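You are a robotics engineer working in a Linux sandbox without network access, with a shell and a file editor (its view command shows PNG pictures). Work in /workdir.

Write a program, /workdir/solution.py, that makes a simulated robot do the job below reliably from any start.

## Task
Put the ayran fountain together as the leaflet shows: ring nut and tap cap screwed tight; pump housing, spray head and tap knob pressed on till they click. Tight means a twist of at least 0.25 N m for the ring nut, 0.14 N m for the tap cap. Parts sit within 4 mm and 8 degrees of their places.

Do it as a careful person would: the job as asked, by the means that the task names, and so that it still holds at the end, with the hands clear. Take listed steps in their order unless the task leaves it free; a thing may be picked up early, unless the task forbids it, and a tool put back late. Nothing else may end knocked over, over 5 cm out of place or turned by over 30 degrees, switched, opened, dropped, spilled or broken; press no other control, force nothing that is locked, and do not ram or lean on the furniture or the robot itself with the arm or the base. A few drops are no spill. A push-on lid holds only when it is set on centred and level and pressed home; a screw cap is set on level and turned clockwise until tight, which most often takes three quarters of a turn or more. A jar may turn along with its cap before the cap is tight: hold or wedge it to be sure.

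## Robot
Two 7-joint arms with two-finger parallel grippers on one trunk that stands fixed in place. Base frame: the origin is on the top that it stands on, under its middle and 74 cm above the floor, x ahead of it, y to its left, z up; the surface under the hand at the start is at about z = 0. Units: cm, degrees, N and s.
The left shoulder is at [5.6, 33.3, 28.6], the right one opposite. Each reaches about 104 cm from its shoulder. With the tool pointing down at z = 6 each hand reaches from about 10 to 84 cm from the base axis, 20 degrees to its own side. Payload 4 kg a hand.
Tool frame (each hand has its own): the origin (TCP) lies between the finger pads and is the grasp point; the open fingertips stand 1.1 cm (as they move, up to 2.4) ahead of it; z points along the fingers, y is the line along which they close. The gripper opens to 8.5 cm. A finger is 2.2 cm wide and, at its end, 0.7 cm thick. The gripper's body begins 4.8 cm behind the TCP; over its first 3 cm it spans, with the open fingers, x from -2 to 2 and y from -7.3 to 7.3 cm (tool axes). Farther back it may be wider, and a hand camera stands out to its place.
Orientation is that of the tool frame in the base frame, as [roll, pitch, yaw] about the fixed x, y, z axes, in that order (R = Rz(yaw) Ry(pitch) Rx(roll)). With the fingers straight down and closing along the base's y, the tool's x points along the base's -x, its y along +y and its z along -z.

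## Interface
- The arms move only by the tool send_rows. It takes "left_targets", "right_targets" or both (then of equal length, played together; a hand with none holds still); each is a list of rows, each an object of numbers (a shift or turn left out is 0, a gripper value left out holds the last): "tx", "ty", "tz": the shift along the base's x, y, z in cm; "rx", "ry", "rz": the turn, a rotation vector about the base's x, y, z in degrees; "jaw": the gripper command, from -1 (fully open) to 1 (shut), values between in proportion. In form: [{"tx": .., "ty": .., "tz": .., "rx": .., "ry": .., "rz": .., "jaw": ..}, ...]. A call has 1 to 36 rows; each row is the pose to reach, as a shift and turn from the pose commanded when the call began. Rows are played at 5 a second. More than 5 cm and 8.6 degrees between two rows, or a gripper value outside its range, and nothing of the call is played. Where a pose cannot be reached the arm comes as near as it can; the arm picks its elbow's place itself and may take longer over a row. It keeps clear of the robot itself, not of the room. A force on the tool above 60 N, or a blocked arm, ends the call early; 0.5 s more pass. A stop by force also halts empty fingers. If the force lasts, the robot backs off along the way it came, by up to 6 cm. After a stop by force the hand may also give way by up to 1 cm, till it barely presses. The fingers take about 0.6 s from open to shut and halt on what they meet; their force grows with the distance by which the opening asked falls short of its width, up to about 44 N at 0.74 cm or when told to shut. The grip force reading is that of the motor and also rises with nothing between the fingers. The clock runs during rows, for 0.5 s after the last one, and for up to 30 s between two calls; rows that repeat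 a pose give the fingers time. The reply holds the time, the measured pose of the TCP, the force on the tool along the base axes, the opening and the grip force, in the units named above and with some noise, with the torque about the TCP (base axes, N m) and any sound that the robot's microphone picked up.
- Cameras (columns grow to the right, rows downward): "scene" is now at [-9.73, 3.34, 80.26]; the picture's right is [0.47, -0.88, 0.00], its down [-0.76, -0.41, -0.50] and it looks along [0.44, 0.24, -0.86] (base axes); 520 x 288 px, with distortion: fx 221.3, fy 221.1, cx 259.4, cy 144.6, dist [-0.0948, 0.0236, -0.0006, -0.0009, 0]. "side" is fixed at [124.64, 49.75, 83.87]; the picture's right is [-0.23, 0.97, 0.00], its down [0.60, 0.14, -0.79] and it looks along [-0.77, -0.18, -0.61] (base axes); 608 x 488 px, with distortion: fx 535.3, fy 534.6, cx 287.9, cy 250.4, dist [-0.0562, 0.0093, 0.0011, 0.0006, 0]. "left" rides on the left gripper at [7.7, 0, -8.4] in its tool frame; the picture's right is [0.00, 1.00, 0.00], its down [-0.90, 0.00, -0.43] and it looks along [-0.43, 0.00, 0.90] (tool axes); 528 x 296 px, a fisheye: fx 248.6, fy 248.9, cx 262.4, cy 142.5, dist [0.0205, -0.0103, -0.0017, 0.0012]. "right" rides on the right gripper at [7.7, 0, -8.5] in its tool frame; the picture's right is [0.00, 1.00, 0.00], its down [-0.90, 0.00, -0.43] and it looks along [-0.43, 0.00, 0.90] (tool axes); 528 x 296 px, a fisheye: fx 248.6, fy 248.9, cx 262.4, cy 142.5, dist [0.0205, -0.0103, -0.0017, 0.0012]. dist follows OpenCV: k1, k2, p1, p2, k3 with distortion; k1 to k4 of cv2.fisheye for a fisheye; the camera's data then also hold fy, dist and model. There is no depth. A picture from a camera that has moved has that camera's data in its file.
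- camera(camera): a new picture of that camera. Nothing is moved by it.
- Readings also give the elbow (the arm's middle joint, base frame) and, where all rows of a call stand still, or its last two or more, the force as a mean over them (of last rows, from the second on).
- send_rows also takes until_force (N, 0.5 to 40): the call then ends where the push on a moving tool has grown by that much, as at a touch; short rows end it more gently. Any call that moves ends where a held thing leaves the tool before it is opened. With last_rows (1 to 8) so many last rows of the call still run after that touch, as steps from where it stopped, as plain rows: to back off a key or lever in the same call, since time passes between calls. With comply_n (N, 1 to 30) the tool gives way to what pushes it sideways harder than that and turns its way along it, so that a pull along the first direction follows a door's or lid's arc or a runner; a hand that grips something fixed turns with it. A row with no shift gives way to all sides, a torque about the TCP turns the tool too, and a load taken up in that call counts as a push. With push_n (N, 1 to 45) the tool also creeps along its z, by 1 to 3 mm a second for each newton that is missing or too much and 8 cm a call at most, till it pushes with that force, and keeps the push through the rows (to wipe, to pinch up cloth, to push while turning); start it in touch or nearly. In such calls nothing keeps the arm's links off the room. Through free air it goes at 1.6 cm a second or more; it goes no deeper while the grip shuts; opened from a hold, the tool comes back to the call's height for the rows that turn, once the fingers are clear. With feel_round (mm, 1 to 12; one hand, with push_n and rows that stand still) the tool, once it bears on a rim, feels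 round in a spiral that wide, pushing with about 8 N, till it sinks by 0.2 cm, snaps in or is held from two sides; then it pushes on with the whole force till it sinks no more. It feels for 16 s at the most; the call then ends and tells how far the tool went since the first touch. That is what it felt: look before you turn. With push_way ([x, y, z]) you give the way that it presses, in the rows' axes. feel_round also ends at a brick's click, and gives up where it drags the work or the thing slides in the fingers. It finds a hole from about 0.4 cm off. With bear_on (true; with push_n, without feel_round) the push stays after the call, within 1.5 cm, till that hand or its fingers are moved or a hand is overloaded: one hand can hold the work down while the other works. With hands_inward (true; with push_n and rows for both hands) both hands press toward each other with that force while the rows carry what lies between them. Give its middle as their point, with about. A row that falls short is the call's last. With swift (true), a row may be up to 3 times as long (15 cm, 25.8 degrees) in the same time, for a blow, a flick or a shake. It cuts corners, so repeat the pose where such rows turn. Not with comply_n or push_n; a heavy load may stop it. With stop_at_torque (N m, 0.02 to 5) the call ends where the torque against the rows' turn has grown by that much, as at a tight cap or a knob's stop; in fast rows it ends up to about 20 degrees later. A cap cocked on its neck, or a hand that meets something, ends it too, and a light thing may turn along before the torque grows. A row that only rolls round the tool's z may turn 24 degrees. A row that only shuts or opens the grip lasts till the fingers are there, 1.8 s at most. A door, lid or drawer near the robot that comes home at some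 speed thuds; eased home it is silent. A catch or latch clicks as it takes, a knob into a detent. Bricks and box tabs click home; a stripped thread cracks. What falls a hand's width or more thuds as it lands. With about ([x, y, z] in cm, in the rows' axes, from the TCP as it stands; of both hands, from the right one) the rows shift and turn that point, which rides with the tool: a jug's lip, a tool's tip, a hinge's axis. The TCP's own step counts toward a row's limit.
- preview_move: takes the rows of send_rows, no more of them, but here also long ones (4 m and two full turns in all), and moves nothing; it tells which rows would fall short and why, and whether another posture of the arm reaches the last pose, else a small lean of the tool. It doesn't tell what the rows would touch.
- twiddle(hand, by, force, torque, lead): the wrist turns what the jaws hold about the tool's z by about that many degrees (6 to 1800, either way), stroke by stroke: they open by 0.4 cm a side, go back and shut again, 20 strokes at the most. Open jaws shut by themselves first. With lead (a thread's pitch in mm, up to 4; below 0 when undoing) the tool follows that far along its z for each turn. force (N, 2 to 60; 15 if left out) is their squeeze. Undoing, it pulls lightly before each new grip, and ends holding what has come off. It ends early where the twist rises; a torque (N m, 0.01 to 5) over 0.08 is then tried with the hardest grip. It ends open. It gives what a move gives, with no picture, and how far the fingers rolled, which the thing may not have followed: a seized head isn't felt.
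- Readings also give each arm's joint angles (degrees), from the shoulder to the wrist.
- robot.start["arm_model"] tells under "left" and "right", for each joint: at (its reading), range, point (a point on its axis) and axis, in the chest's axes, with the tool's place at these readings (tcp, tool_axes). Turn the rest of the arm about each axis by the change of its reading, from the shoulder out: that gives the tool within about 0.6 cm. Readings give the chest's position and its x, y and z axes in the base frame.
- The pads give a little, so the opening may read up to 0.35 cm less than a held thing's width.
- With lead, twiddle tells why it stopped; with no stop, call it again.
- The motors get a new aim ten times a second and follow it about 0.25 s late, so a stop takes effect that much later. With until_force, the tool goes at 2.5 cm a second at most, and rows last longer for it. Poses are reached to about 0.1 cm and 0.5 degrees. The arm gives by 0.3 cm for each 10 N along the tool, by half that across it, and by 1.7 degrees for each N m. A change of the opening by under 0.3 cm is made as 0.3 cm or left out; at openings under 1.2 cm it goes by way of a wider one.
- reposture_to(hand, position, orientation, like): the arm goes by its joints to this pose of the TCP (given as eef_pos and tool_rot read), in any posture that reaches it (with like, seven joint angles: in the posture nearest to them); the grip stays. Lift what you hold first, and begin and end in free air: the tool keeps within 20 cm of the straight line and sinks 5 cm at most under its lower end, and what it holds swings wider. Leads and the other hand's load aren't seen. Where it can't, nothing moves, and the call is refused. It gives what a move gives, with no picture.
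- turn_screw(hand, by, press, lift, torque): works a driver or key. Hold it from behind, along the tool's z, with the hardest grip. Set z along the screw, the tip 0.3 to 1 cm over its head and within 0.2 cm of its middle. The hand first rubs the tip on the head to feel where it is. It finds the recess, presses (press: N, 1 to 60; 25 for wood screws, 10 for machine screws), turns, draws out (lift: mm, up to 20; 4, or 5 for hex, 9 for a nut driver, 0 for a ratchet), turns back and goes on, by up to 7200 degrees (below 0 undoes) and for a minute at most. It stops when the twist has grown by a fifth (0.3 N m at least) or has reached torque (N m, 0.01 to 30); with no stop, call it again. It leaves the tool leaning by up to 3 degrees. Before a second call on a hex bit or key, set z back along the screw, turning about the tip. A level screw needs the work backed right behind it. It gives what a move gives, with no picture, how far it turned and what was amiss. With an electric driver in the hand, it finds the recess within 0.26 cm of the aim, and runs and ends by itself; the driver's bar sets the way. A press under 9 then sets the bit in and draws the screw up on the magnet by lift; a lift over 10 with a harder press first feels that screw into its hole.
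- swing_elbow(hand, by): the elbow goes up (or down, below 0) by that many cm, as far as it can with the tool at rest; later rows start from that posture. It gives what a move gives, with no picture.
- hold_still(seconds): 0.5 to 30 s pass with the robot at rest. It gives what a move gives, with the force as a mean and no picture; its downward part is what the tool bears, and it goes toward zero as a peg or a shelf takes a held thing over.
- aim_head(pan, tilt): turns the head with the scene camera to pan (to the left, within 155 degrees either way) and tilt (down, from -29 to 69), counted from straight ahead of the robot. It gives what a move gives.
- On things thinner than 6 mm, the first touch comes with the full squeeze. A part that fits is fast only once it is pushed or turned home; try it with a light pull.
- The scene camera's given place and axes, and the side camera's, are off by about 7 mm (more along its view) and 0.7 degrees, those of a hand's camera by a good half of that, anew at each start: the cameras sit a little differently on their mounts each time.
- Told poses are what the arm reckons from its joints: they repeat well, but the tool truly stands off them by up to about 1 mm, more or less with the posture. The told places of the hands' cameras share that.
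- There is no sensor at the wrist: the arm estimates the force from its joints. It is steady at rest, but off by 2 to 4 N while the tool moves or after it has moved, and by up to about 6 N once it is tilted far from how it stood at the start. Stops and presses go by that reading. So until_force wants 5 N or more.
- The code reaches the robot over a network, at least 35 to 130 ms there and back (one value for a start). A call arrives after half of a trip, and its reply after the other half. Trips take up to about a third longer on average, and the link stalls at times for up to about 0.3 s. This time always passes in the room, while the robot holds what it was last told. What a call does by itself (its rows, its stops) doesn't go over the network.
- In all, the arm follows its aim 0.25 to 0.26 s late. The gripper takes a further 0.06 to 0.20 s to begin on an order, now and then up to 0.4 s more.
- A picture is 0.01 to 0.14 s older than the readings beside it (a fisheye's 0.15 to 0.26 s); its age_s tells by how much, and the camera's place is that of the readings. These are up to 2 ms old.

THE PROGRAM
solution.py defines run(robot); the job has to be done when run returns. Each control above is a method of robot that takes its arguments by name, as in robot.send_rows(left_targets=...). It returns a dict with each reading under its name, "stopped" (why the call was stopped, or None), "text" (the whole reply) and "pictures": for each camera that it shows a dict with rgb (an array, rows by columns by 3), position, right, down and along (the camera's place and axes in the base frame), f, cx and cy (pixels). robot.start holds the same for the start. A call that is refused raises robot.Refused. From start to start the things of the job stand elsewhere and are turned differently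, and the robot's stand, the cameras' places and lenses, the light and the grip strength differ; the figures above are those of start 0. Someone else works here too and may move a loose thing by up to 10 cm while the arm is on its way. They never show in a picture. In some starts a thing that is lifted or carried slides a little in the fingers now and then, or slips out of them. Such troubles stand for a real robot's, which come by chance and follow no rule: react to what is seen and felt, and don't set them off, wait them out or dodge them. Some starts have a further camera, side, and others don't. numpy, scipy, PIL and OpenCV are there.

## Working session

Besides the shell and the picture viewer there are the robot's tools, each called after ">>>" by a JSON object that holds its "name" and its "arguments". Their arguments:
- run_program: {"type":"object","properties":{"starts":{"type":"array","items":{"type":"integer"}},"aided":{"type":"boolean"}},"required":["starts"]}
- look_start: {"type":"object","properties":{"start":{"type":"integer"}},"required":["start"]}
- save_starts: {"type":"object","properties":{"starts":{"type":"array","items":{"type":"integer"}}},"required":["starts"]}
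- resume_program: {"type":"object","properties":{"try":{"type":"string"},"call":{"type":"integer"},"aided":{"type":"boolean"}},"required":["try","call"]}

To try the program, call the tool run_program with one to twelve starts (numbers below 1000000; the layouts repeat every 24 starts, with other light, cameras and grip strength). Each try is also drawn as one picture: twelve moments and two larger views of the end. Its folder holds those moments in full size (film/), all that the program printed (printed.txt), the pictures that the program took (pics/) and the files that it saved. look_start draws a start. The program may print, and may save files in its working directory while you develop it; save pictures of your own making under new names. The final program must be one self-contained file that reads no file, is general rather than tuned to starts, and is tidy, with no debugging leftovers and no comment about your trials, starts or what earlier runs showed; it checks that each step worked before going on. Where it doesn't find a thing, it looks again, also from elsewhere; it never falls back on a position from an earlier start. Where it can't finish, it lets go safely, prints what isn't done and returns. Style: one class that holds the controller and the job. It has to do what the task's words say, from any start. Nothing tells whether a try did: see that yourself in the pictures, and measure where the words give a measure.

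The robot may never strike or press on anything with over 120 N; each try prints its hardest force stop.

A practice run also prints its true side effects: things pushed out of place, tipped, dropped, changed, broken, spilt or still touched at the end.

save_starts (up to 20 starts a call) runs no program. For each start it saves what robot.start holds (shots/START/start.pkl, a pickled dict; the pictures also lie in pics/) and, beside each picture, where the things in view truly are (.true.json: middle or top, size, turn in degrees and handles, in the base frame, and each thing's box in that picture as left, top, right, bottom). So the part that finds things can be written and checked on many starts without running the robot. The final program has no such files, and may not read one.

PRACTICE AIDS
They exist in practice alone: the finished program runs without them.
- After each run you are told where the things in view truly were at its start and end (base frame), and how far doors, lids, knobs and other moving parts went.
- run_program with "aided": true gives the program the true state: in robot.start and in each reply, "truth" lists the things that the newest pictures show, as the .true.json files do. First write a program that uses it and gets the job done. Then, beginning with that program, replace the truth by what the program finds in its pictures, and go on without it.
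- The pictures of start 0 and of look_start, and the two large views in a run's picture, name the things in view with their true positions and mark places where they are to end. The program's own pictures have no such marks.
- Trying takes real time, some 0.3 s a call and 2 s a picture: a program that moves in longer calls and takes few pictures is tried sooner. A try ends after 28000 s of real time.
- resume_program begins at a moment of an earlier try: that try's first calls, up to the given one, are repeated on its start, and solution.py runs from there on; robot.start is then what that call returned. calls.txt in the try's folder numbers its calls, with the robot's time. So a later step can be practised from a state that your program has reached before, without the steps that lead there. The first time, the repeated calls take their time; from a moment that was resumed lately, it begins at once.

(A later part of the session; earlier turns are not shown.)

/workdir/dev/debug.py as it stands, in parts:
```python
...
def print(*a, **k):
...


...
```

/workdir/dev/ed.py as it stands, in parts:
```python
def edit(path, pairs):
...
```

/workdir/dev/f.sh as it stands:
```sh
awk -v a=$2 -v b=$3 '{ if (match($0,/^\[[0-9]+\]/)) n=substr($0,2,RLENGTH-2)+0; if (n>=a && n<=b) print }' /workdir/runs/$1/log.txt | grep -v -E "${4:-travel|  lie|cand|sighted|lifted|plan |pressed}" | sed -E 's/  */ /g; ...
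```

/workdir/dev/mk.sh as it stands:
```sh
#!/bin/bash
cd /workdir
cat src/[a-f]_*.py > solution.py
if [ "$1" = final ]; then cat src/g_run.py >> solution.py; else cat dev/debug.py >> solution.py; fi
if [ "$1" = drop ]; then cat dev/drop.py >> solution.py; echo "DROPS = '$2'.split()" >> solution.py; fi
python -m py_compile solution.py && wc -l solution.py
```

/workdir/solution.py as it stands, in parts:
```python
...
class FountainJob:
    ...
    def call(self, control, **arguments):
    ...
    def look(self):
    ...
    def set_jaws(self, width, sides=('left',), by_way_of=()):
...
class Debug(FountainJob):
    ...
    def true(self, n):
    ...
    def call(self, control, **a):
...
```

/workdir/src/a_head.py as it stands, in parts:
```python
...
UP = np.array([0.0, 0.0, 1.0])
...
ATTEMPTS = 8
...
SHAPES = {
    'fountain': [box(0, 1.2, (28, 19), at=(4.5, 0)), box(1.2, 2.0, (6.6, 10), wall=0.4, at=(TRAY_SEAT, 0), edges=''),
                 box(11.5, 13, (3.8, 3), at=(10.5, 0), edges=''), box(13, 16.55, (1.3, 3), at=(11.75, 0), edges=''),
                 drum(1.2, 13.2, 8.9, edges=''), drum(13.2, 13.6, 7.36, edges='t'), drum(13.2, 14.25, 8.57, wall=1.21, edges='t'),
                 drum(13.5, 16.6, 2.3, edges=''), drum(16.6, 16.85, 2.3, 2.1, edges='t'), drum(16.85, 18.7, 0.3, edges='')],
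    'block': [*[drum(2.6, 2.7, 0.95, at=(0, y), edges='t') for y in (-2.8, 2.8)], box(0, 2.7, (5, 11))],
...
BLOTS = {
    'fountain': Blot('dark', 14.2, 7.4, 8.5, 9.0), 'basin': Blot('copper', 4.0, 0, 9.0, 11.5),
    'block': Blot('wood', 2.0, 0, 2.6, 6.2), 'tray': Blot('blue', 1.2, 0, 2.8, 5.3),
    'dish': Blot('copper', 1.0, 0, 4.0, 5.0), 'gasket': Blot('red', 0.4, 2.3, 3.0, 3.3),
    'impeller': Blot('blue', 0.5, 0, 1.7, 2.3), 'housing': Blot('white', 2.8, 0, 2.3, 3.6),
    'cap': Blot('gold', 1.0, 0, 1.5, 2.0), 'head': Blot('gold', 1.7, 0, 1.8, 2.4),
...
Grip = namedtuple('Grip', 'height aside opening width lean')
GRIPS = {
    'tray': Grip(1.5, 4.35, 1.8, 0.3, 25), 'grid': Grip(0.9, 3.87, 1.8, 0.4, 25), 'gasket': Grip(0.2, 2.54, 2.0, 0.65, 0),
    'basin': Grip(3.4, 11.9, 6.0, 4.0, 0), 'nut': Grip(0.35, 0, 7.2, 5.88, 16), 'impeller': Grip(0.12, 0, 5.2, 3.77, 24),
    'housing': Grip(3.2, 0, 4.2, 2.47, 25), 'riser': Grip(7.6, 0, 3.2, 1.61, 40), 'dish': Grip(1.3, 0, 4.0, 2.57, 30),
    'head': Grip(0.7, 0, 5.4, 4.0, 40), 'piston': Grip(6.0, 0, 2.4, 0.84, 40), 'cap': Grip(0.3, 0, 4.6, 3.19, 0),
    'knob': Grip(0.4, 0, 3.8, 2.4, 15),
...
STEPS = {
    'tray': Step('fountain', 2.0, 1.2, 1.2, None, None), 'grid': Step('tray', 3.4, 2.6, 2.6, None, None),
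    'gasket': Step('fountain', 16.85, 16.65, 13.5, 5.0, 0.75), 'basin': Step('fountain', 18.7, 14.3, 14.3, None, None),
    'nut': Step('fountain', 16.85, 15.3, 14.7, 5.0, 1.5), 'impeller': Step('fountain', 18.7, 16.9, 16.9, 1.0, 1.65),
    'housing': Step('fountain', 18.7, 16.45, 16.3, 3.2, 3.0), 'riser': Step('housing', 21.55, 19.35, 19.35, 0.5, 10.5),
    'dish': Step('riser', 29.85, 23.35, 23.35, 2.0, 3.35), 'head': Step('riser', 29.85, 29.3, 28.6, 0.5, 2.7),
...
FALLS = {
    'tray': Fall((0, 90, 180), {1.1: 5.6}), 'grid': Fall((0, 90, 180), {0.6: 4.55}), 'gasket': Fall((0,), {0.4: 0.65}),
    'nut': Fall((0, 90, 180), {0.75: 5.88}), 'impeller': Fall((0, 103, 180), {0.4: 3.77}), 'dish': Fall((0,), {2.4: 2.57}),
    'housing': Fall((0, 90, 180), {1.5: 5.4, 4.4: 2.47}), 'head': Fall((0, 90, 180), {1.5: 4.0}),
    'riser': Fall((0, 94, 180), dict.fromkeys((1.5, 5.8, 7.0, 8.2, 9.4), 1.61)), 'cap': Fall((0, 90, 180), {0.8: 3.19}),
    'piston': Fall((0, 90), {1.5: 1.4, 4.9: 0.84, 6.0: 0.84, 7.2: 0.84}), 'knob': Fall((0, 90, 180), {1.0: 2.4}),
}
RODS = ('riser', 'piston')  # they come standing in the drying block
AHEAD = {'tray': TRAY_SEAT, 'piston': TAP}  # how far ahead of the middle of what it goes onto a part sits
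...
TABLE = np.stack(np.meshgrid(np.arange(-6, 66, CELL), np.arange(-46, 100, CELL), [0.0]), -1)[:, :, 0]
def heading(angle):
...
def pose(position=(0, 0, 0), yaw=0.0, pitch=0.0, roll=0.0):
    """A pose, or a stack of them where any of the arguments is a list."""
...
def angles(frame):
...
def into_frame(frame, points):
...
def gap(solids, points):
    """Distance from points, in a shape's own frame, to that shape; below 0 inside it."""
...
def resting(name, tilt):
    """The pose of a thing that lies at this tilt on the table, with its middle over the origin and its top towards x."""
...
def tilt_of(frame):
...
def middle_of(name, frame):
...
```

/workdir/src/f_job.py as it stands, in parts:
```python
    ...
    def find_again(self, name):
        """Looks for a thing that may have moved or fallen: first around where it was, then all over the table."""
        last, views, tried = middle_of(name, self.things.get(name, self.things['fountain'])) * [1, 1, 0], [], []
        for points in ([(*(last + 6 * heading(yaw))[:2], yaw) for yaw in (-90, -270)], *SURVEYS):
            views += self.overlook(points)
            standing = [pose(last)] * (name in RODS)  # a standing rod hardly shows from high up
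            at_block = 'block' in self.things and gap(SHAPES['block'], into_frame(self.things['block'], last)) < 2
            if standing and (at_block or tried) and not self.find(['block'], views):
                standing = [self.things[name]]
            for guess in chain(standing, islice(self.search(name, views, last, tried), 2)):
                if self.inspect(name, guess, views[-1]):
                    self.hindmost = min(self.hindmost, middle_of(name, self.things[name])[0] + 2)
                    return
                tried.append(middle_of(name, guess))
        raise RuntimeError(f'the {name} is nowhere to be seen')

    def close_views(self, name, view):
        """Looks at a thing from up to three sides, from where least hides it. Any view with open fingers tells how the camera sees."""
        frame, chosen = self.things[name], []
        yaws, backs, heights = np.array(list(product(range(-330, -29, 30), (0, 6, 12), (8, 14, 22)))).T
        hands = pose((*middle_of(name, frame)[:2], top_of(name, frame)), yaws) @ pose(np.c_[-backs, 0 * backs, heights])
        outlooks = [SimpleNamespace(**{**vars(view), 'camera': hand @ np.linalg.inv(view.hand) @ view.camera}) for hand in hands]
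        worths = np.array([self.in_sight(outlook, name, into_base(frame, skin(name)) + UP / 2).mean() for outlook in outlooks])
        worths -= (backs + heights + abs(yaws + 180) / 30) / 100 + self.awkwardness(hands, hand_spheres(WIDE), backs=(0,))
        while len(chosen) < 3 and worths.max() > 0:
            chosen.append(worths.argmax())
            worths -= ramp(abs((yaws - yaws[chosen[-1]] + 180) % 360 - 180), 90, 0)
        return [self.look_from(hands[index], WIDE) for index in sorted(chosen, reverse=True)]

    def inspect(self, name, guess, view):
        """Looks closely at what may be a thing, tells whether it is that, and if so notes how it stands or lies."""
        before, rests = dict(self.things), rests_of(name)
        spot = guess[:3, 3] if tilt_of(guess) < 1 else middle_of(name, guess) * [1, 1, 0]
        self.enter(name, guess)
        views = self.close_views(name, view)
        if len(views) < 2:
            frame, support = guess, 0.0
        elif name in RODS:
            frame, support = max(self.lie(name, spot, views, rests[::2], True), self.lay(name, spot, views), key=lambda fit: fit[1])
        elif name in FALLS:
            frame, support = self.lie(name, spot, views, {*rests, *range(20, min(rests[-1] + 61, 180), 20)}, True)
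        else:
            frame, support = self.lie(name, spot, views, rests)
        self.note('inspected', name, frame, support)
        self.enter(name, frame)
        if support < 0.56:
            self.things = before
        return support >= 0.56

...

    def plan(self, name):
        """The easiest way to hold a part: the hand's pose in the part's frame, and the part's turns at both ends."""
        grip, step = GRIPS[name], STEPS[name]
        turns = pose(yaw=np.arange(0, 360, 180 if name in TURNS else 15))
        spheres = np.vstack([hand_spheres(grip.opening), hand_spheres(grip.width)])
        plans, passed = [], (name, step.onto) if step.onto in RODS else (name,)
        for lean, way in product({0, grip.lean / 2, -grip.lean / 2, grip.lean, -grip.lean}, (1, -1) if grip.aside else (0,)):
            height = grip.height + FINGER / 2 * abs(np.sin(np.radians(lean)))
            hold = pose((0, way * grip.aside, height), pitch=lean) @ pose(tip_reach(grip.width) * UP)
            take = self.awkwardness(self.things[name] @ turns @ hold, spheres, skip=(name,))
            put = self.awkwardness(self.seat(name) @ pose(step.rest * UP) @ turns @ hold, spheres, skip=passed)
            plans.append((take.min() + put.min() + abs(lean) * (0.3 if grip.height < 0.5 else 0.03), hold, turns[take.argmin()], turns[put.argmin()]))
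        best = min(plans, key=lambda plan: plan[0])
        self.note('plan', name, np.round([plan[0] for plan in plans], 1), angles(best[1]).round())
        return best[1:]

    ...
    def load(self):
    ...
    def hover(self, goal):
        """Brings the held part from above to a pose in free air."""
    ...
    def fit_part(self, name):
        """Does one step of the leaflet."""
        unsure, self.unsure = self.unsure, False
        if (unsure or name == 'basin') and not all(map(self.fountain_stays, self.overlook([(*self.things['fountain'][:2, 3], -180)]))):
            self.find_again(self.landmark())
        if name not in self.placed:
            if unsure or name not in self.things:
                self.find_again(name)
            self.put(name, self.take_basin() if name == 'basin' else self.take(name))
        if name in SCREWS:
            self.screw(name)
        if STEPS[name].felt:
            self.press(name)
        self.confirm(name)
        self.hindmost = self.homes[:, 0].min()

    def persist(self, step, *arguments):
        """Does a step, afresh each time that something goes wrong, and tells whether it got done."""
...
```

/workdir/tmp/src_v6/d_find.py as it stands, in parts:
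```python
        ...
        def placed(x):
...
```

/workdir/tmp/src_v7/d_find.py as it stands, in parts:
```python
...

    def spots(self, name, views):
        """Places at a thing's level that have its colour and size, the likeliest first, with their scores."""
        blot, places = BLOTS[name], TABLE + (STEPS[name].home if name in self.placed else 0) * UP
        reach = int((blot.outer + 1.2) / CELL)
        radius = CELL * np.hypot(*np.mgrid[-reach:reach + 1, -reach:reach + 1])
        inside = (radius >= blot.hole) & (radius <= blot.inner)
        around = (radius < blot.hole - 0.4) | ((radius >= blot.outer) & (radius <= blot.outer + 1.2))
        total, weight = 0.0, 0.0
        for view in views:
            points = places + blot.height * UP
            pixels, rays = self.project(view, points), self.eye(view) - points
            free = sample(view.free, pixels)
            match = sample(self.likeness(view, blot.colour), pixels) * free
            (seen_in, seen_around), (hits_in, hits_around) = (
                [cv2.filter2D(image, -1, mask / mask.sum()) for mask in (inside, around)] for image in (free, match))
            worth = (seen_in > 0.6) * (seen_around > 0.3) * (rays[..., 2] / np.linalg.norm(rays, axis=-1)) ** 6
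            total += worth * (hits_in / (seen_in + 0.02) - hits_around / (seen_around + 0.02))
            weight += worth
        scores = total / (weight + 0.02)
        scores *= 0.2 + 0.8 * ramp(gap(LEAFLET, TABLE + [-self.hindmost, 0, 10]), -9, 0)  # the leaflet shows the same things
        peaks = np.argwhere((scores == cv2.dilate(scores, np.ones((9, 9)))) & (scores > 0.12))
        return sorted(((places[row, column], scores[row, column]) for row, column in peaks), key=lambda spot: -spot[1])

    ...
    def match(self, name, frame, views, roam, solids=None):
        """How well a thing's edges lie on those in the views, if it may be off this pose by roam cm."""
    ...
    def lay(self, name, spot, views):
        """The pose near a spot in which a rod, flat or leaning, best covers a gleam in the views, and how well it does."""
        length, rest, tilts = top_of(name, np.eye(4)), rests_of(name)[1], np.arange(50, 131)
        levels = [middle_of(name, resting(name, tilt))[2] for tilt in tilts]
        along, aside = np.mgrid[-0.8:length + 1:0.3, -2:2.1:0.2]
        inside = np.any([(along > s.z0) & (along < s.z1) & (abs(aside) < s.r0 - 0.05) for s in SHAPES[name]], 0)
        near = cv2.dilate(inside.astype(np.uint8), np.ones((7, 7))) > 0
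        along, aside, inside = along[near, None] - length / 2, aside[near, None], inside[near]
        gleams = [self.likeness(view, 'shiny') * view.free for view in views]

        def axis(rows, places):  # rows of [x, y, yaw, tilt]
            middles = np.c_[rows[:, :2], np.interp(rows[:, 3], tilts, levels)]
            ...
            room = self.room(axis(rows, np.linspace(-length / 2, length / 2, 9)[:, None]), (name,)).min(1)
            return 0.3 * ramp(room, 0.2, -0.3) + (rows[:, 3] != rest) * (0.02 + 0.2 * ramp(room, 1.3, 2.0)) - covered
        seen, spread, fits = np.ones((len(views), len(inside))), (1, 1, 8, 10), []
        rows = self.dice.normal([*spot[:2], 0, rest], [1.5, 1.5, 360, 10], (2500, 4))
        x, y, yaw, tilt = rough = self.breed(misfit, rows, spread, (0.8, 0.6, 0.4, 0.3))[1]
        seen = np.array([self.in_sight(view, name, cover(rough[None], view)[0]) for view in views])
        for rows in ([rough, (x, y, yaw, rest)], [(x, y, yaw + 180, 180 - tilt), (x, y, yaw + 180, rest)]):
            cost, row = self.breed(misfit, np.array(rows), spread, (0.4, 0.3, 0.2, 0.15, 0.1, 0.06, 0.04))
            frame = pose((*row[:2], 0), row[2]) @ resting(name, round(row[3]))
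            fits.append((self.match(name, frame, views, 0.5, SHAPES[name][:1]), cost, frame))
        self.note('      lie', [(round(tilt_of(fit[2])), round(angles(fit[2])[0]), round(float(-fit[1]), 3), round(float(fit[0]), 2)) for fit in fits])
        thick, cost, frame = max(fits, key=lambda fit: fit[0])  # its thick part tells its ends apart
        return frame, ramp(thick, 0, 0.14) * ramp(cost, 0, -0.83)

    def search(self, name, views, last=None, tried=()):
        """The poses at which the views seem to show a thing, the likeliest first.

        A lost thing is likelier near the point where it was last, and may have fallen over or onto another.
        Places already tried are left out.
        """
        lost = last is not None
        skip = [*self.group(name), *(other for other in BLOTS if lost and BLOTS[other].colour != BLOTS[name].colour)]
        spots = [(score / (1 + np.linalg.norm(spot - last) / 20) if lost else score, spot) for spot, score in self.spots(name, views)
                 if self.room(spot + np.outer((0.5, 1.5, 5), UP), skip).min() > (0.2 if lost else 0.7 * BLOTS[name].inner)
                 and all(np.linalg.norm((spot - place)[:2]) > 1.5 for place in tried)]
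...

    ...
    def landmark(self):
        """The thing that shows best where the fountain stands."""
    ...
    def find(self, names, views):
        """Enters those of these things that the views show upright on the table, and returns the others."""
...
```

```bash
cd /workdir && sed -n '95,110p' runs/040_start306/calls.txt; ls runs/040_start306/pics | head -3; python - <<'E'
import pickle, numpy as np, cv2
ims=[pickle.load(open(f'/workdir/runs/040_start306/p{n:03d}_gasket.pkl','rb'))['rgb'] for n in (37,38,39,40)]
cv2.imwrite('/workdir/tmp/v.png', np.vstack([np.hstack(ims[:2]),np.hstack(ims[2:])])[...,::-1])
E
```

```text
95 165.0 s send_rows
96 165.1 s camera
97 166.7 s send_rows
98 166.8 s camera
99 168.7 s send_rows
100 168.7 s camera
101 170.3 s send_rows
102 174.4 s send_rows
103 175.8 s send_rows
104 175.9 s camera
105 175.9 s camera
106 177.6 s send_rows
107 177.6 s camera
108 179.2 s send_rows
109 179.3 s camera
110 181.1 s send_rows
000_left.json
000_left.png
000_right.json
```

View /workdir/tmp/v.png

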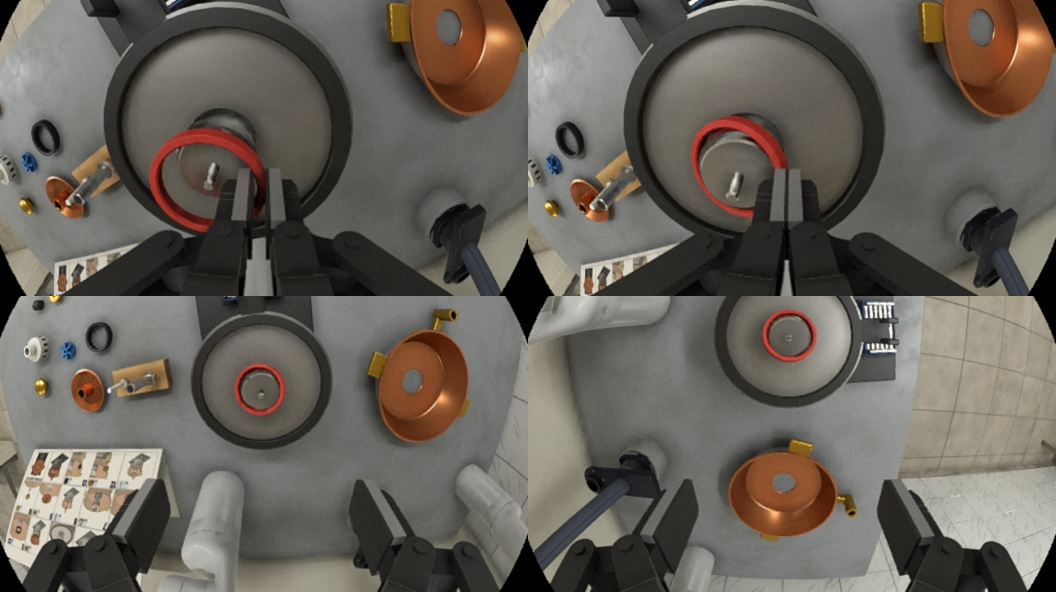

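```bash
cd /workdir && python - <<'E'
import glob,re,os
out=[]; grips=0; holds=[]
for f in sorted(glob.glob('runs/*/log.txt')):
    d=os.path.dirname(f)
    if not os.path.exists(d+'/calls.txt') or int(os.path.basename(d)[:3])<28: continue
    T={int(l.split()[0]):float(l.split()[1]) for l in open(d+'/calls.txt') if l[0].isdigit()}
    g=None
    for l in open(f):
        m=re.match(r'\[(\d+)\] (\w+) (\S+)',l)
        if not m: continue
        n=int(m[1])
        if m[2]=='gripped': g=(m[3],T.get(n)); grips+=1
        if m[2]=='set' and g and T.get(n) and g[1]: holds.append((g[0],T[n]-g[1])); g=None
        if 'left the tool' in l and g and T.get(n): out.append((os.path.basename(d),g[0],round(T[n]-g[1],1))); g=None
print(grips,len(out)); print(sorted(o[2] for o in out)); print([o for o in out if o[2]>6])
import collections,numpy as np
H=collections.defaultdict(list)
for n,t in holds: H[n].append(t)
print({n:round(float(np.median(t)),1) for n,t in H.items()})
E
grep -B4 -A14 "left the tool" runs/034_start270/log.txt | sed -n 20,45p | cut -c1-170
```

```text
740 31
[1.5, 1.5, 1.7, 2.0, 2.7, 3.1, 3.1, 3.1, 3.2, 3.2, 3.2, 3.4, 3.7, 3.8, 4.9, 5.0, 5.1, 5.3, 5.7, 5.8, 6.1, 6.2, 6.3, 6.6, 7.2, 7.5, 8.9, 11.1, 11.1, 11.4, 12.5]
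[('028_start126', 'dish', 6.6), ('028_start253', 'tray', 11.1), ('033_start260', 'knob', 7.5), ('034_start270', 'gasket', 6.2), ('035_start253', 'head', 6.3), ('035_start254', 'housing', 6.1), ('035_start282', 'head', 8.9), ('038_start292', 'riser', 11.4), ('038_start292', 'riser', 11.1), ('038_start292', 'riser', 7.2), ('040_start306', 'gasket', 12.5)]
{'tray': 16.9, 'grid': 16.5, 'gasket': 14.5, 'basin': 17.8, 'nut': 15.5, 'impeller': 16.7, 'housing': 16.7, 'riser': 14.9, 'dish': 23.8, 'head': 18.0, 'piston': 13.4, 'cap': 20.8, 'knob': 16.2}
--
[133] sighted gasket p42 sup 0.83 shift [-0.01  0.02] err [ 0.06 -0.02  0.  ]
[134] gripped gasket p43 w 0.65 stance [  31.8   22.4    2.6 -120.9   -0.1    0. ] belief [ 0.08 -2.48 -2.63] true [-0.   -2.61 -2.63] tilt 0 F [-2.0, -2.6, 0.0]
[136] lifted gasket p44 w 0.65 stance [  31.8   22.4    5.7 -120.9   -0.1    0.1] belief [ 0.08 -2.48 -2.63] true [-0.   -2.6  -2.69] tilt 0 F [-0.1, -0.6, -0.9]
[138] travel left [  24.3    1.4   24.  -240.5   -0.1   -0. ] cost 28 gap 3.2
[139] send_rows stopped: stopped in row 10 (left hand): the held thing left the tool; the commanded pose is now the measured one | heard thud
[139] SAY gasket: it slipped out of the fingers
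[141] ==== gasket t=251.4
[141] travel left [  26.4    2.7   36.  -180.     0.     0. ] cost 10 gap 11.2
[143] sighted fountain p45 sup 0.86 shift [-0.04  0.02] err [-0.06 -0.09  0.  ] yaw -0.1
[143] travel left [ 30.1  10.8  36.  -90.    0.    0. ] cost 12 gap 16.5
[145] travel left [  30.1   22.8   36.  -270.     0.     0. ] cost 23 gap 12.6
[148]       lie [(0, 0.94, 85)]
[148]    cand gasket [29.6 19.6] 0.72 0.94
[148] travel left [ 29.7  19.7   8.8 -90.    0.    0. ] cost 23 gap 4.8
[151] travel left [  29.7   19.7    8.8 -180.     0.     0. ] cost 58 gap 1.0
[153] travel left [  29.7   19.7    8.8 -270.     0.     0. ] cost 47 gap 1.2
[155]       lie [(0, 0.92, 302)]
[155] inspected gasket p50 support 0.92 tilt 0 at [29.82 19.86  0.  ] true [29.7, 19.9, 0.4] 180
[155] plan gasket [14.8 15.2] [0. 0. 0.]
```

```bash
cd /workdir && dev/f.sh 040_start303 190 240 "zzzz" | head -60; cat dev/xr.py dev/xr.sh dev/xs.sh
```

```text
[190] travel left [26.4 23. 22.1 -210. 0. 0. ] cost 2 gap 3.1
[192] sighted nut p55 sup 0.86 shift [0. 0.05] 
[192] ==== impeller t=518.8
[192] plan impeller [5.1 9.3 6.8 6.6 9.5] [0. 0. 0.]
[192] travel left [38.2 61.1 8.8 -139.7 0. 0. ] cost 45 gap 3.4
[194] sighted impeller p56 sup 0.87 shift [-0.02 0.02] 
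[198] sighted impeller p57 sup 0.05 shift [-0.77 0.46] 
[199] SAY impeller: it is not between the fingers | widths 5.21 5.0 hand [38.2 61.2 2.4 -139.9 0. -0. ] true None
[201] ==== impeller t=532.7
[201] travel left [26.4 23. 36. -180. 0. 0. ] cost 39 gap 5.7
[203] sighted basin p59 sup 0.82 shift [-0.02 0.01] 
[203] travel left [38.2 55.2 36. -90. 0. 0. ] cost 24 gap 12.9
[205] travel left [38.2 67.2 36. -270. 0. 0. ] cost 23 gap 25.2
[208] lie [(0, 0.8, 0.68, 26), (180, 0.8, 0.41, 17), (103, 1.7, 0.26, 2), (103, 1.7, 0.24, 2)]
[208] cand impeller [42.4 53.2] 0.66 0.68
[208] travel left [42.5 53.2 9.6 -90. 0. 0. ] cost 30 gap 7.9
[213] travel left [42.5 53.2 9.6 -180. 0. 0. ] cost 12 gap 7.9
[217] travel left [42.5 53.2 9.6 -270. 0. 0. ] cost 12 gap 7.8
[221] lie [(0, 0.8, 0.84, 130), (178, -0.4, 0.85, -3), (178, -0.4, 0.84, -4), (178, -0.4, 0.84, -4)]
[221] inspected impeller p64 support 0.84 tilt 0 at [42.59 53.18 -0. ]
[221] plan impeller [5.1 9.3 6.8 6.6 9.5] [0. 0. 0.]
[221] travel left [42.6 53.2 8.8 -152.2 0. 0. ] cost 15 gap 7.1
[225] sighted impeller p65 sup 0.86 shift [-0.03 -0.02] 
[229] sighted impeller p66 sup 0.83 shift [-0.01 0. ] 
[230] send_rows stopped: (left hand): the force on the tool passed its limit at 60 N (the readings are from after the stop);  | heard None
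[230] gripped impeller p67 w 3.36  belief [0.02 -0.02 -2.71]
[232] lifted impeller p68 w 3.36  belief [0.02 -0.02 -2.71]
[234] travel left [26.5 22.9 25.9 -208.8 -0.3 -0.1] cost 38 gap 4.8
[239] hover impeller p69 w 3.36  belief [0.02 -0.02 -2.71]


def run(robot):
    try: go(robot)
    except Exception: print(traceback.format_exc())


def go(robot):
    """the real job, with level drops (as a slip makes them) before each of the parts named"""
    j = Debug(robot); rng = np.random.default_rng(int(robot.start['pictures']['left']['rgb'].sum()) % 9999)
    j.persist(j.survey)
    j.say = lambda w: print(f'[{j.calls}] SAY', w)
    def cycle(n):
        if j.unsure: j.find_again(n); j.unsure = False
        j.take(n); j.look(); print('RECOVERED', n, j.true(n))
        o = j.held.origin; h = rng.uniform(4, 15)
        j.carry(pose([*rng.normal(0, 0.3 + h / 15, 2), h - j.load()[2, 3]]) @ j.load() @ pose((0, 0, 0), 0, *rng.normal(0, TILT, 2)))
        try: j.set_jaws(GRIPS[n].width + 0.6)
        except RuntimeError: pass
        j.call('hold_still', seconds=1.5)
        j.free_hands(); j.unsure = True
        j.travel(pose(o[:3, 3] + 30 * UP, -180), width=WIDE); j.look()
        print('DROP', n, round(h), j.true(n))
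    global ATTEMPTS
    for n in STEPS:
        j.stage = n; ATTEMPTS = 2
        for k in range(DROPS.get(n, 0)):
            if not j.persist(cycle, n): print('FAILED', n, j.true(n)); j.persist(j.free_hands); break
        if not any(k in DROPS for k in list(STEPS)[list(STEPS).index(n) + 1:]): break
        if not j.persist(j.fit_part, n):
            print('FAILED fit', n, j.true(n)); j.persist(j.free_hands)
            if n not in ('head', 'dish'): break
    print('END', j.now['clock'], j.calls)
cd /workdir; dev/mk.sh; cat dev/xr.py >> solution.py; echo "DROPS = dict($1); TILT = ${2:-4}" >> solution.py
for d in /workdir/runs/$1*; do echo "#### ${d##*_}"; grep -E 'DROP|RECOVERED|FAILED|SAY|righting|nudge|inspected|stopped:|Error| feel ' $d/log.txt | grep -v 'None | heard' | sed 's/array//; s/  */ /g; s/\[ /[/g; s/\. / /g; s/inspected/insp/; s/support /s/' | cut -c1-150 | python -c "
import sys,re
seen={}
for l in sys.stdin:
    k=re.sub(r'[-\d.]+',lambda m: '' if '.' in m.group(0) else m.group(0),re.sub(r'^\[\d+\]|p\d+','',l))[:60]
    seen[k]=seen.get(k,0)+1
    if seen[k]<=${2:-1} or 'DROP' in l or 'RECOV' in l: print(l,end='')
"; done
```

```bash
cd /workdir && grep -h "gripped impeller" runs/035*/log.txt runs/040*/log.txt | sed -E 's/  */ /g' | cut -c1-190; grep -h -B1 "passed its limit" runs/03[5-9]*/log.txt runs/040*/log.txt | cut -c1-150
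```

```text
[203] gripped impeller p59 w 3.67 stance [ 40.4 60.3 2.4 -144.9 -0. -0.2] belief [ 0.06 0.03 -2.43] true [-0.01 0. -2.43] tilt 0 F [0.8, -3.2, -0.1]
[200] gripped impeller p59 w 3.68 stance [ 37.8 63.4 2.4 -138.9 0. -0.1] belief [-0.03 -0. -2.42] true [-0.14 -0.05 -2.42] tilt 0 F [-0.1, 0.7, 0.9]
[254] gripped impeller p70 w 3.63 stance [ 39.2 63.6 2.5 -121.8 -0.2 -0.2] belief [ 0.03 -0.01 -2.51] true [-0. -0.02 -2.51] tilt 0 F [-0.8, -0.1, 1.6]
[204] gripped impeller p59 w 3.72 stance [ 41.2 64.7 2.6 -134.3 0.1 0. ] belief [ 0.08 0.07 -2.55] true [-0.1 -0.06 -2.55] tilt 0 F [-0.7, 1.8, 3.3]
[219] gripped impeller p62 w 3.65 stance [ 22.6 42.2 2.6 -138.7 -12.1 -0.1] belief [-0.09 -0.01 -2.68] true [-0.05 -0.03 -2.69] tilt 0 F [-0.9, -0.9, 0.0]
[204] gripped impeller p59 w 3.34 stance [ 42.3 65.2 2.7 -141.5 0.3 -0. ] belief [ 0.07 -0.01 -2.72] true [ 0.04 -0.12 -2.72] tilt 0 F [-1.2, 0.4, 3.3]
[209] gripped impeller p59 w 3.68 stance [ 38.4 62.3 2.4 -140. -0.1 -0. ] belief [-0.08 0.04 -2.4 ] true [-0.14 0.02 -2.4 ] tilt 0 F [-0.5, 1.5, -1.2]
[203] gripped impeller p59 w 3.68 stance [ 38.1 65. 2.5 -135.8 0. -0.4] belief [-0.03 0.08 -2.52] true [-0.17 0.03 -2.52] tilt 0 F [2.4, 0.3, 2.3]
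[243] gripped impeller p68 w 3.77 stance [ 38.8 61.9 2.4 -123.1 0. 0. ] belief [ 0.03 -0.02 -2.44] true [-0.03 0.04 -2.44] tilt 0 F [3.8, 1.1, 0.4]
[214] gripped impeller p59 w 3.77 stance [ 38. 64.1 2.4 -133.5 -0. 0.2] belief [ 0.06 -0.11 -2.42] true [-0.01 -0.04 -2.42] tilt 0 F [0.0, 3.4, 0.1]
[204] gripped impeller p59 w 3.52 stance [ 39.9 62.9 2.6 -140.3 0. 0.3] belief [ 0.04 -0.03 -2.58] F [-0.7, -1.3, 4.8]
[287] gripped impeller p80 w 3.69 stance [ 40.4 60.2 2.4 -144.2 0.1 -0.4] belief [-0.01 0. -2.41] F [1.0, 0.0, 2.8]
[208] gripped impeller p59 w 3.66 stance [ 37.9 63.5 2.4 -138.9 0.4 0. ] belief [ 0.03 0.01 -2.44] F [-0.5, -0.2, -0.5]
[230] gripped impeller p67 w 3.36 stance [ 42.6 53.2 2.7 -152.3 -0.3 -0.1] belief [ 0.02 -0.02 -2.71] F [0.2, -2.0, 1.5]
[304] gripped impeller p85 w 3.38 stance [ 42.4 65.3 2.6 -135.3 0.3 0. ] belief [ 0.18 -0.09 -2.65] F [0.9, -0.5, 3.0]
[241] gripped impeller p68 w 3.67 stance [ 38.5 62.5 2.5 -136.1 0.3 0.1] belief [ 0.05 -0.01 -2.51] F [-1.3, 0.2, -3.6]
[198] gripped impeller p59 w 3.72 stance [ 38.7 62. 2.5 -123.6 0. 0.2] belief [ 0.01 -0.03 -2.51] F [0.0, 1.5, -2.2]
[277] gripped impeller p80 w 3.4 stance [ 37.9 64.1 2.7 -134.4 0.4 0.2] belief [ 0.03 -0.02 -2.7 ] F [0.0, 0.8, 3.1]
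[203] gripped impeller p58 w 3.6 stance [ 43.1 66.5 2.7 -94.8 0.2 0.1] belief [ 0.04 -0.05 -2.66] F [-0.3, -0.6, 3.1]
[206] gripped impeller p59 w 3.73 stance [ 39. 63.5 2.4 -124.3 -0.2 -0.1] belief [-0.09 0.04 -2.38] F [-0.1, -1.2, 0.4]
[192] gripped impeller p59 w 3.81 stance [ 41.2 64.6 2.4 -135.5 0.2 -0.5] belief [ 0.01 -0.02 -2.43] F [0.2, 0.3, 2.4]
[202] sighted impeller p58 sup 0.77 shift [ 0.03 -0.02] err [-0.14 -0.05  0.  ]
[203] send_rows stopped: stopped in row 1 (left hand): the force on the tool passed its limit at 60 N (the readings are from after the stop); the comm
--
[229] sighted impeller p66 sup 0.83 shift [-0.01  0.  ] 
[230] send_rows stopped: stopped in row 5 (left hand): the force on the tool passed its limit at 60 N (the readings are from after the stop); the comm
```

```bash
cd /workdir && python - <<'E'
import pickle, numpy as np, cv2
ims=[pickle.load(open(f'/workdir/runs/040_start303/p{n:03d}_impeller.pkl','rb'))['rgb'][100:296,160:370] for n in (66,67,68)]
import glob
f=sorted(glob.glob('/workdir/runs/040_start302/p*_impeller.pkl'))
ims2=[pickle.load(open(g,'rb'))['rgb'][100:296,160:370] for g in f[1:4]]
cv2.imwrite('/workdir/tmp/v.png', cv2.resize(np.vstack([np.hstack(ims),np.hstack(ims2)])[...,::-1],None,fx=2,fy=2,interpolation=cv2.INTER_CUBIC))
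E
```

```text
(no output)
```

View /workdir/tmp/v.png

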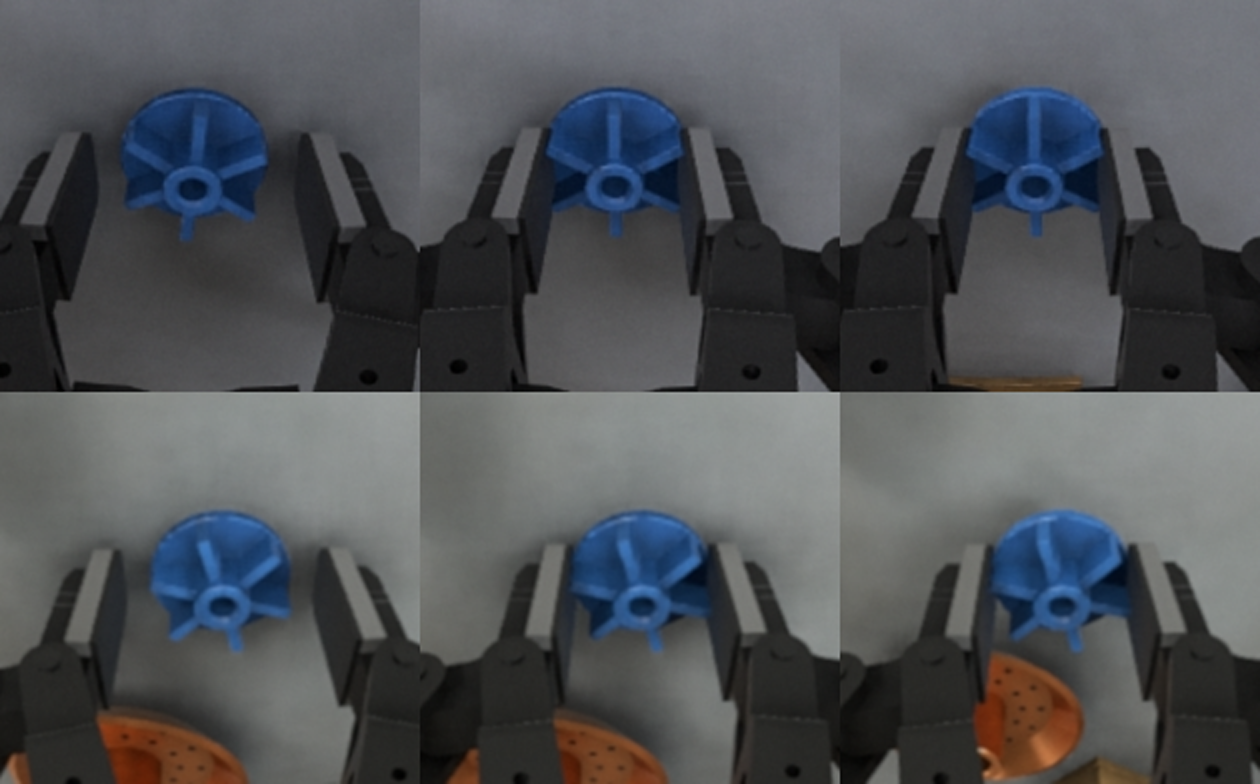

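```bash
cd /workdir/dev && python - <<'E'
from ed import *
edit('a_head.py', [("'impeller': Grip(0.12,", "'impeller': Grip(0.03,"),
("RODS = ('riser'", "DECKS = {'fountain': (7.4, 13.6), 'basin': (9.0, 14.45)}  # radius and height of the floor on which a part may land\nRODS = ('riser'")])
edit('d_find.py', [
('''    def spots(self, name, views):
        """Places at a thing's level that have its colour and size, the likeliest first, with their scores."""
        blot, places = BLOTS[name], TABLE + (STEPS[name].home if name in self.placed else 0) * UP
''','''    def ground(self, points):
        """Where things let go at these points come down: on the table, on the fountain's top or in the basin."""
        radius, level = DECKS[self.landmark()]
        on_deck = np.linalg.norm((points - self.things['fountain'][:3, 3])[..., :2], axis=-1, keepdims=True) < radius
        return points * [1, 1, 0] + on_deck * level * UP

    def spots(self, name, views, lost):
        """Places at a thing's level that have its colour and size, the likeliest first, with their scores."""
        blot = BLOTS[name]
        places = self.ground(TABLE) if lost and name in FALLS else TABLE + (STEPS[name].home if name in self.placed else 0) * UP
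'''),
("levels = [middle_of(name, resting(name, tilt))[2] for tilt in tilts]", "levels = [spot[2] + middle_of(name, resting(name, tilt))[2] for tilt in tilts]"),
("frame = pose((*row[:2], 0), row[2]) @ resting", "frame = pose((*row[:2], spot[2]), row[2]) @ resting"),
("spots = [(score / (1 + np.linalg.norm(spot - last) / 20) if lost else score, spot) for spot, score in self.spots(name, views)",
 "spots = [(score / (1 + np.linalg.norm((spot - last)[:2]) / 20) if lost else score, spot) for spot, score in self.spots(name, views, lost)"),
])
edit('f_job.py', [
('''        last, views, tried = middle_of(name, self.things.get(name, self.things['fountain'])) * [1, 1, 0], [], []
''','''        last, views, tried = self.ground(middle_of(name, self.things.get(name, self.things['fountain']))), [], []
'''),
('''            standing = [pose(last)] * (name in RODS)  # a standing rod hardly shows from high up
            at_block = 'block' in self.things and gap(SHAPES['block'], into_frame(self.things['block'], last)) < 2
            if standing and (at_block or tried) and not self.find(['block'], views):
                standing = [self.things[name]]
            for guess in chain(standing, islice(self.search(name, views, last, tried), 2)):
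''','''            for guess in chain(self.hunches(name, last, views, tried), islice(self.search(name, views, last, tried), 2)):
'''),
('''    def close_views(self''','''    def hunches(self, name, last, views, tried):
        """The poses in which a lost part would hardly show from high up: dropped on its seat, or a rod that stands."""
        if name in STEPS and name not in self.placed and not tried and np.linalg.norm((self.seat(name)[:3, 3] - last)[:2]) < 3:
            return [self.seat(name) @ pose(STEPS[name].rest * UP)]
        if name not in RODS:
            return []
        at_block = 'block' in self.things and gap(SHAPES['block'], into_frame(self.things['block'], last)) < 2
        return [self.things[name] if (at_block or tried) and not self.find(['block'], views) else pose(last)]

    def close_views(self'''),
("else middle_of(name, guess) * [1, 1, 0]", "else self.ground(middle_of(name, guess))"),
("self.lay(name, spot, views), key", "self.lay(name, self.ground(spot), views), key"),
('''    def plan(self, name):''','''    def seated(self, name):
        """Whether a part is on its seat, as it may be after slipping out of the fingers just above that."""
        x, y, _ = middle_of(name, np.linalg.inv(self.seat(name)) @ self.things[name])
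        return np.hypot(x, y) < 0.7 and tilt_of(self.things[name]) < 30 and self.things[name][2, 3] < STEPS[name].rest + 0.3

    def plan(self, name):'''),
('''        if name not in self.placed:
            if unsure or name not in self.things:
                self.find_again(name)
            self.put(''','''        if name not in self.placed and (unsure or name not in self.things):
            self.find_again(name)
            if self.seated(name):
                self.placed.append(name)
        if name not in self.placed:
            self.put('''),
])
E
cat > xd.py <<'E'


def run(robot):
    try: go(robot)
    except Exception: print(traceback.format_exc())


def go(robot):
    """the real job, with drops over the fountain: 'b' on the way in, 's' over the seat"""
    j = Debug(robot); rng = np.random.default_rng(int(robot.start['pictures']['left']['rgb'].sum()) % 9999)
    j.persist(j.survey)
    j.say = lambda w: print(f'[{j.calls}] SAY', w)
    put = j.put
    def dropping(n, turn):
        j.look(); print('RECOVERED', n, j.true(n))
        if not DROPS.get(n): return put(n, turn)
        how, DROPS[n] = DROPS[n][0], DROPS[n][1:]
        seat, o = j.seat(n) @ turn, j.held.origin
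        if how == 's': goal = pose(rng.normal(0, 0.05, 3)) @ seat @ pose((STEPS[n].entry + rng.uniform(0.3, 2.5)) * UP)
        else:
            f = j.things['fountain'][:3, 3]; d = heading(rng.uniform(30, 100)) * rng.uniform(4, 7)
            goal = pose(f + d + (STEPS[n].entry + 4.5) * UP, angles(seat)[0])
        j.hover(goal)
        try: j.set_jaws(GRIPS[n].width + 0.6)
        except RuntimeError: pass
        j.call('hold_still', seconds=1.0); j.look()
        t = j.true(n); F = j.true('fountain')
        print('DROP', n, how, t, 'rel', into_frame(pose(F[0], F[1]), t[0]).round(1))
        raise RuntimeError('dropped')
    j.put = dropping
    global ATTEMPTS
    for n in STEPS:
        j.stage = n; ATTEMPTS = 3 + len(DROPS.get(n, ''))
        if not j.persist(j.fit_part, n):
            print('FAILED fit', n, j.true(n)); j.persist(j.free_hands)
            if n in ('gasket', 'basin', 'housing', 'riser', 'piston'): break
        if not any(DROPS.values()): break
    print('END', j.now['clock'], j.calls)
E
cat > xd.sh <<'E'
cd /workdir; dev/mk.sh; cat dev/xd.py >> solution.py; echo "DROPS = dict($1)" >> solution.py
E
chmod +x xd.sh; grep -n "spots(" /workdir/dev/*.py | head; ./xd.sh "tray='s', grid='s', gasket='bs', nut='bs', impeller='bs', housing='bs', riser='s', dish='s', head='bs', piston='', cap='bs', knob='bs'"
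```

```text
/workdir/dev/srch.py:14:        sp=[(s,sc) for s,sc in j.spots(n,vs) if j.room(s+np.outer((.5,3,5),UP),(n,)).min()>0.7*BLOTS[n].inner]
/workdir/dev/t1.py:4:sp=j.spots('fountain',vs); print([(s[0].round(1),round(s[1],2)) for s in sp[:4]])
1531 solution.py
```

>>> {"name": "run_program", "arguments": {"starts": [312,313], "aided": true}}

```text
start 312: the program ran to its end; ended at 4146 s after 1793 calls; force stops 0; side effects: none; picture: runs/041_start312/film.png
truly, at the start (base frame, cm): ayran fountain middle [29.7, 26.1, 9.4], turned 85.0 degrees; drip tray middle [50.3, 49.6, 1.1], turned 100.0 degrees; drip grid middle [49.5, 60.8, 1.0], turned 97.0 degrees; basin gasket middle [40.5, 44.0, 0.4], turned 79.0 degrees; copper basin middle [37.2, -4.9, 3.0], turned 80.0 degrees; impeller middle [33.7, 63.5, 0.9], turned 87.0 degrees; riser tube middle [22.2, 47.2, 5.8], turned 67.0 degrees; froth dish middle [23.6, 63.7, 1.7], turned 87.0 degrees; tap piston middle [24.5, 52.3, 4.6], turned 67.0 degrees; ring nut middle [36.3, 54.2, 0.8], turned 124.0 degrees; pump housing middle [40.6, 71.3, 2.6], turned 89.0 degrees; spray head middle [32.3, 70.8, 1.4], turned 92.0 degrees; tap cap middle [52.0, 71.5, 0.8], turned 64.0 degrees; tap knob middle [38.0, 78.5, 1.2], turned 82.0 degrees; drying block middle [23.3, 49.8, 1.4], turned 67.0 degrees
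truly, at the end (base frame, cm): ayran fountain middle [29.7, 26.1, 9.4], turned 85.0 degrees; drip tray middle [39.9, 25.2, 2.3], turned 85.0 degrees; drip grid middle [40.1, 25.2, 3.6], turned 85.0 degrees; basin gasket middle [25.3, 26.5, 13.9], turned -117.0 degrees; copper basin middle [27.8, 26.3, 17.3], turned 85.0 degrees; impeller middle [25.2, 26.5, 17.8], turned -94.0 degrees; riser tube middle [25.2, 26.5, 24.6], turned 56.0 degrees; froth dish middle [25.2, 26.5, 25.1], turned 12.0 degrees; tap piston middle [39.9, 25.4, 19.0], turned -5.0 degrees; ring nut middle [25.2, 26.5, 15.5], turned 151.0 degrees; pump housing middle [25.2, 26.5, 18.9], turned 80.0 degrees; spray head middle [25.2, 26.5, 30.0], turned -62.0 degrees; tap cap middle [25.7, 33.0, 15.5], turned -30.0 degrees; tap knob middle [39.9, 25.4, 23.1], turned -104.0 degrees; drying block middle [23.3, 49.8, 1.4], turned 67.0 degrees

start 313: the program ran to its end; ended at 2690 s after 1229 calls; force stops 0; side effects: none; picture: runs/041_start313/film.png
truly, at the start (base frame, cm): ayran fountain middle [28.7, 25.4, 9.4], turned 90.0 degrees; drip tray middle [48.4, 44.6, 1.1], turned 89.0 degrees; drip grid middle [47.8, 57.4, 1.0], turned 105.0 degrees; basin gasket middle [39.2, 41.4, 0.4], turned 81.0 degrees; copper basin middle [32.4, -4.7, 3.0], turned 111.0 degrees; impeller middle [34.4, 63.4, 0.9], turned 90.0 degrees; riser tube middle [31.4, 45.5, 5.8], turned 99.0 degrees; froth dish middle [23.8, 60.9, 1.7], turned 83.0 degrees; tap piston middle [30.5, 51.1, 4.6], turned 99.0 degrees; ring nut middle [39.5, 54.9, 0.8], turned 89.0 degrees; pump housing middle [40.2, 71.7, 2.6], turned 84.0 degrees; spray head middle [31.9, 74.3, 1.4], turned 127.0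 degrees; tap cap middle [48.9, 69.9, 0.8], turned 86.0 degrees; tap knob middle [50.1, 78.9, 1.2], turned 110.0 degrees; leaflet middle [2.4, 62.1, 13.3], turned 89.0 degrees; drying block middle [31.0, 48.3, 1.4], turned 99.0 degrees
truly, at the end (base frame, cm): ayran fountain middle [28.7, 25.4, 9.4], turned 90.0 degrees; drip tray middle [39.0, 25.4, 2.3], turned 89.0 degrees; drip grid middle [38.9, 25.3, 3.6], turned 90.0 degrees; basin gasket middle [24.2, 25.4, 13.9], turned -83.0 degrees; copper basin middle [26.8, 25.4, 17.3], turned 90.0 degrees; impeller middle [24.2, 25.4, 17.8], turned 43.0 degrees; riser tube middle [31.5, 45.5, 5.8], turned 98.0 degrees; froth dish middle [23.8, 60.9, 1.7], turned 83.0 degrees; tap piston middle [30.8, 51.0, 4.6], turned 98.0 degrees; ring nut middle [24.2, 25.4, 16.0], turned -116.0 degrees; pump housing middle [27.8, 29.7, 17.3], turned 46.0 degrees; spray head middle [31.9, 74.3, 1.4], turned 127.0 degrees; tap cap middle [48.9, 69.9, 0.8], turned 86.0 degrees; tap knob middle [50.1, 78.9, 1.2], turned 110.0 degrees; leaflet middle [-1.4, 62.4, 13.3], turned 84.0 degrees; drying block middle [31.2, 48.2, 1.4], turned 98.0 degrees
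```

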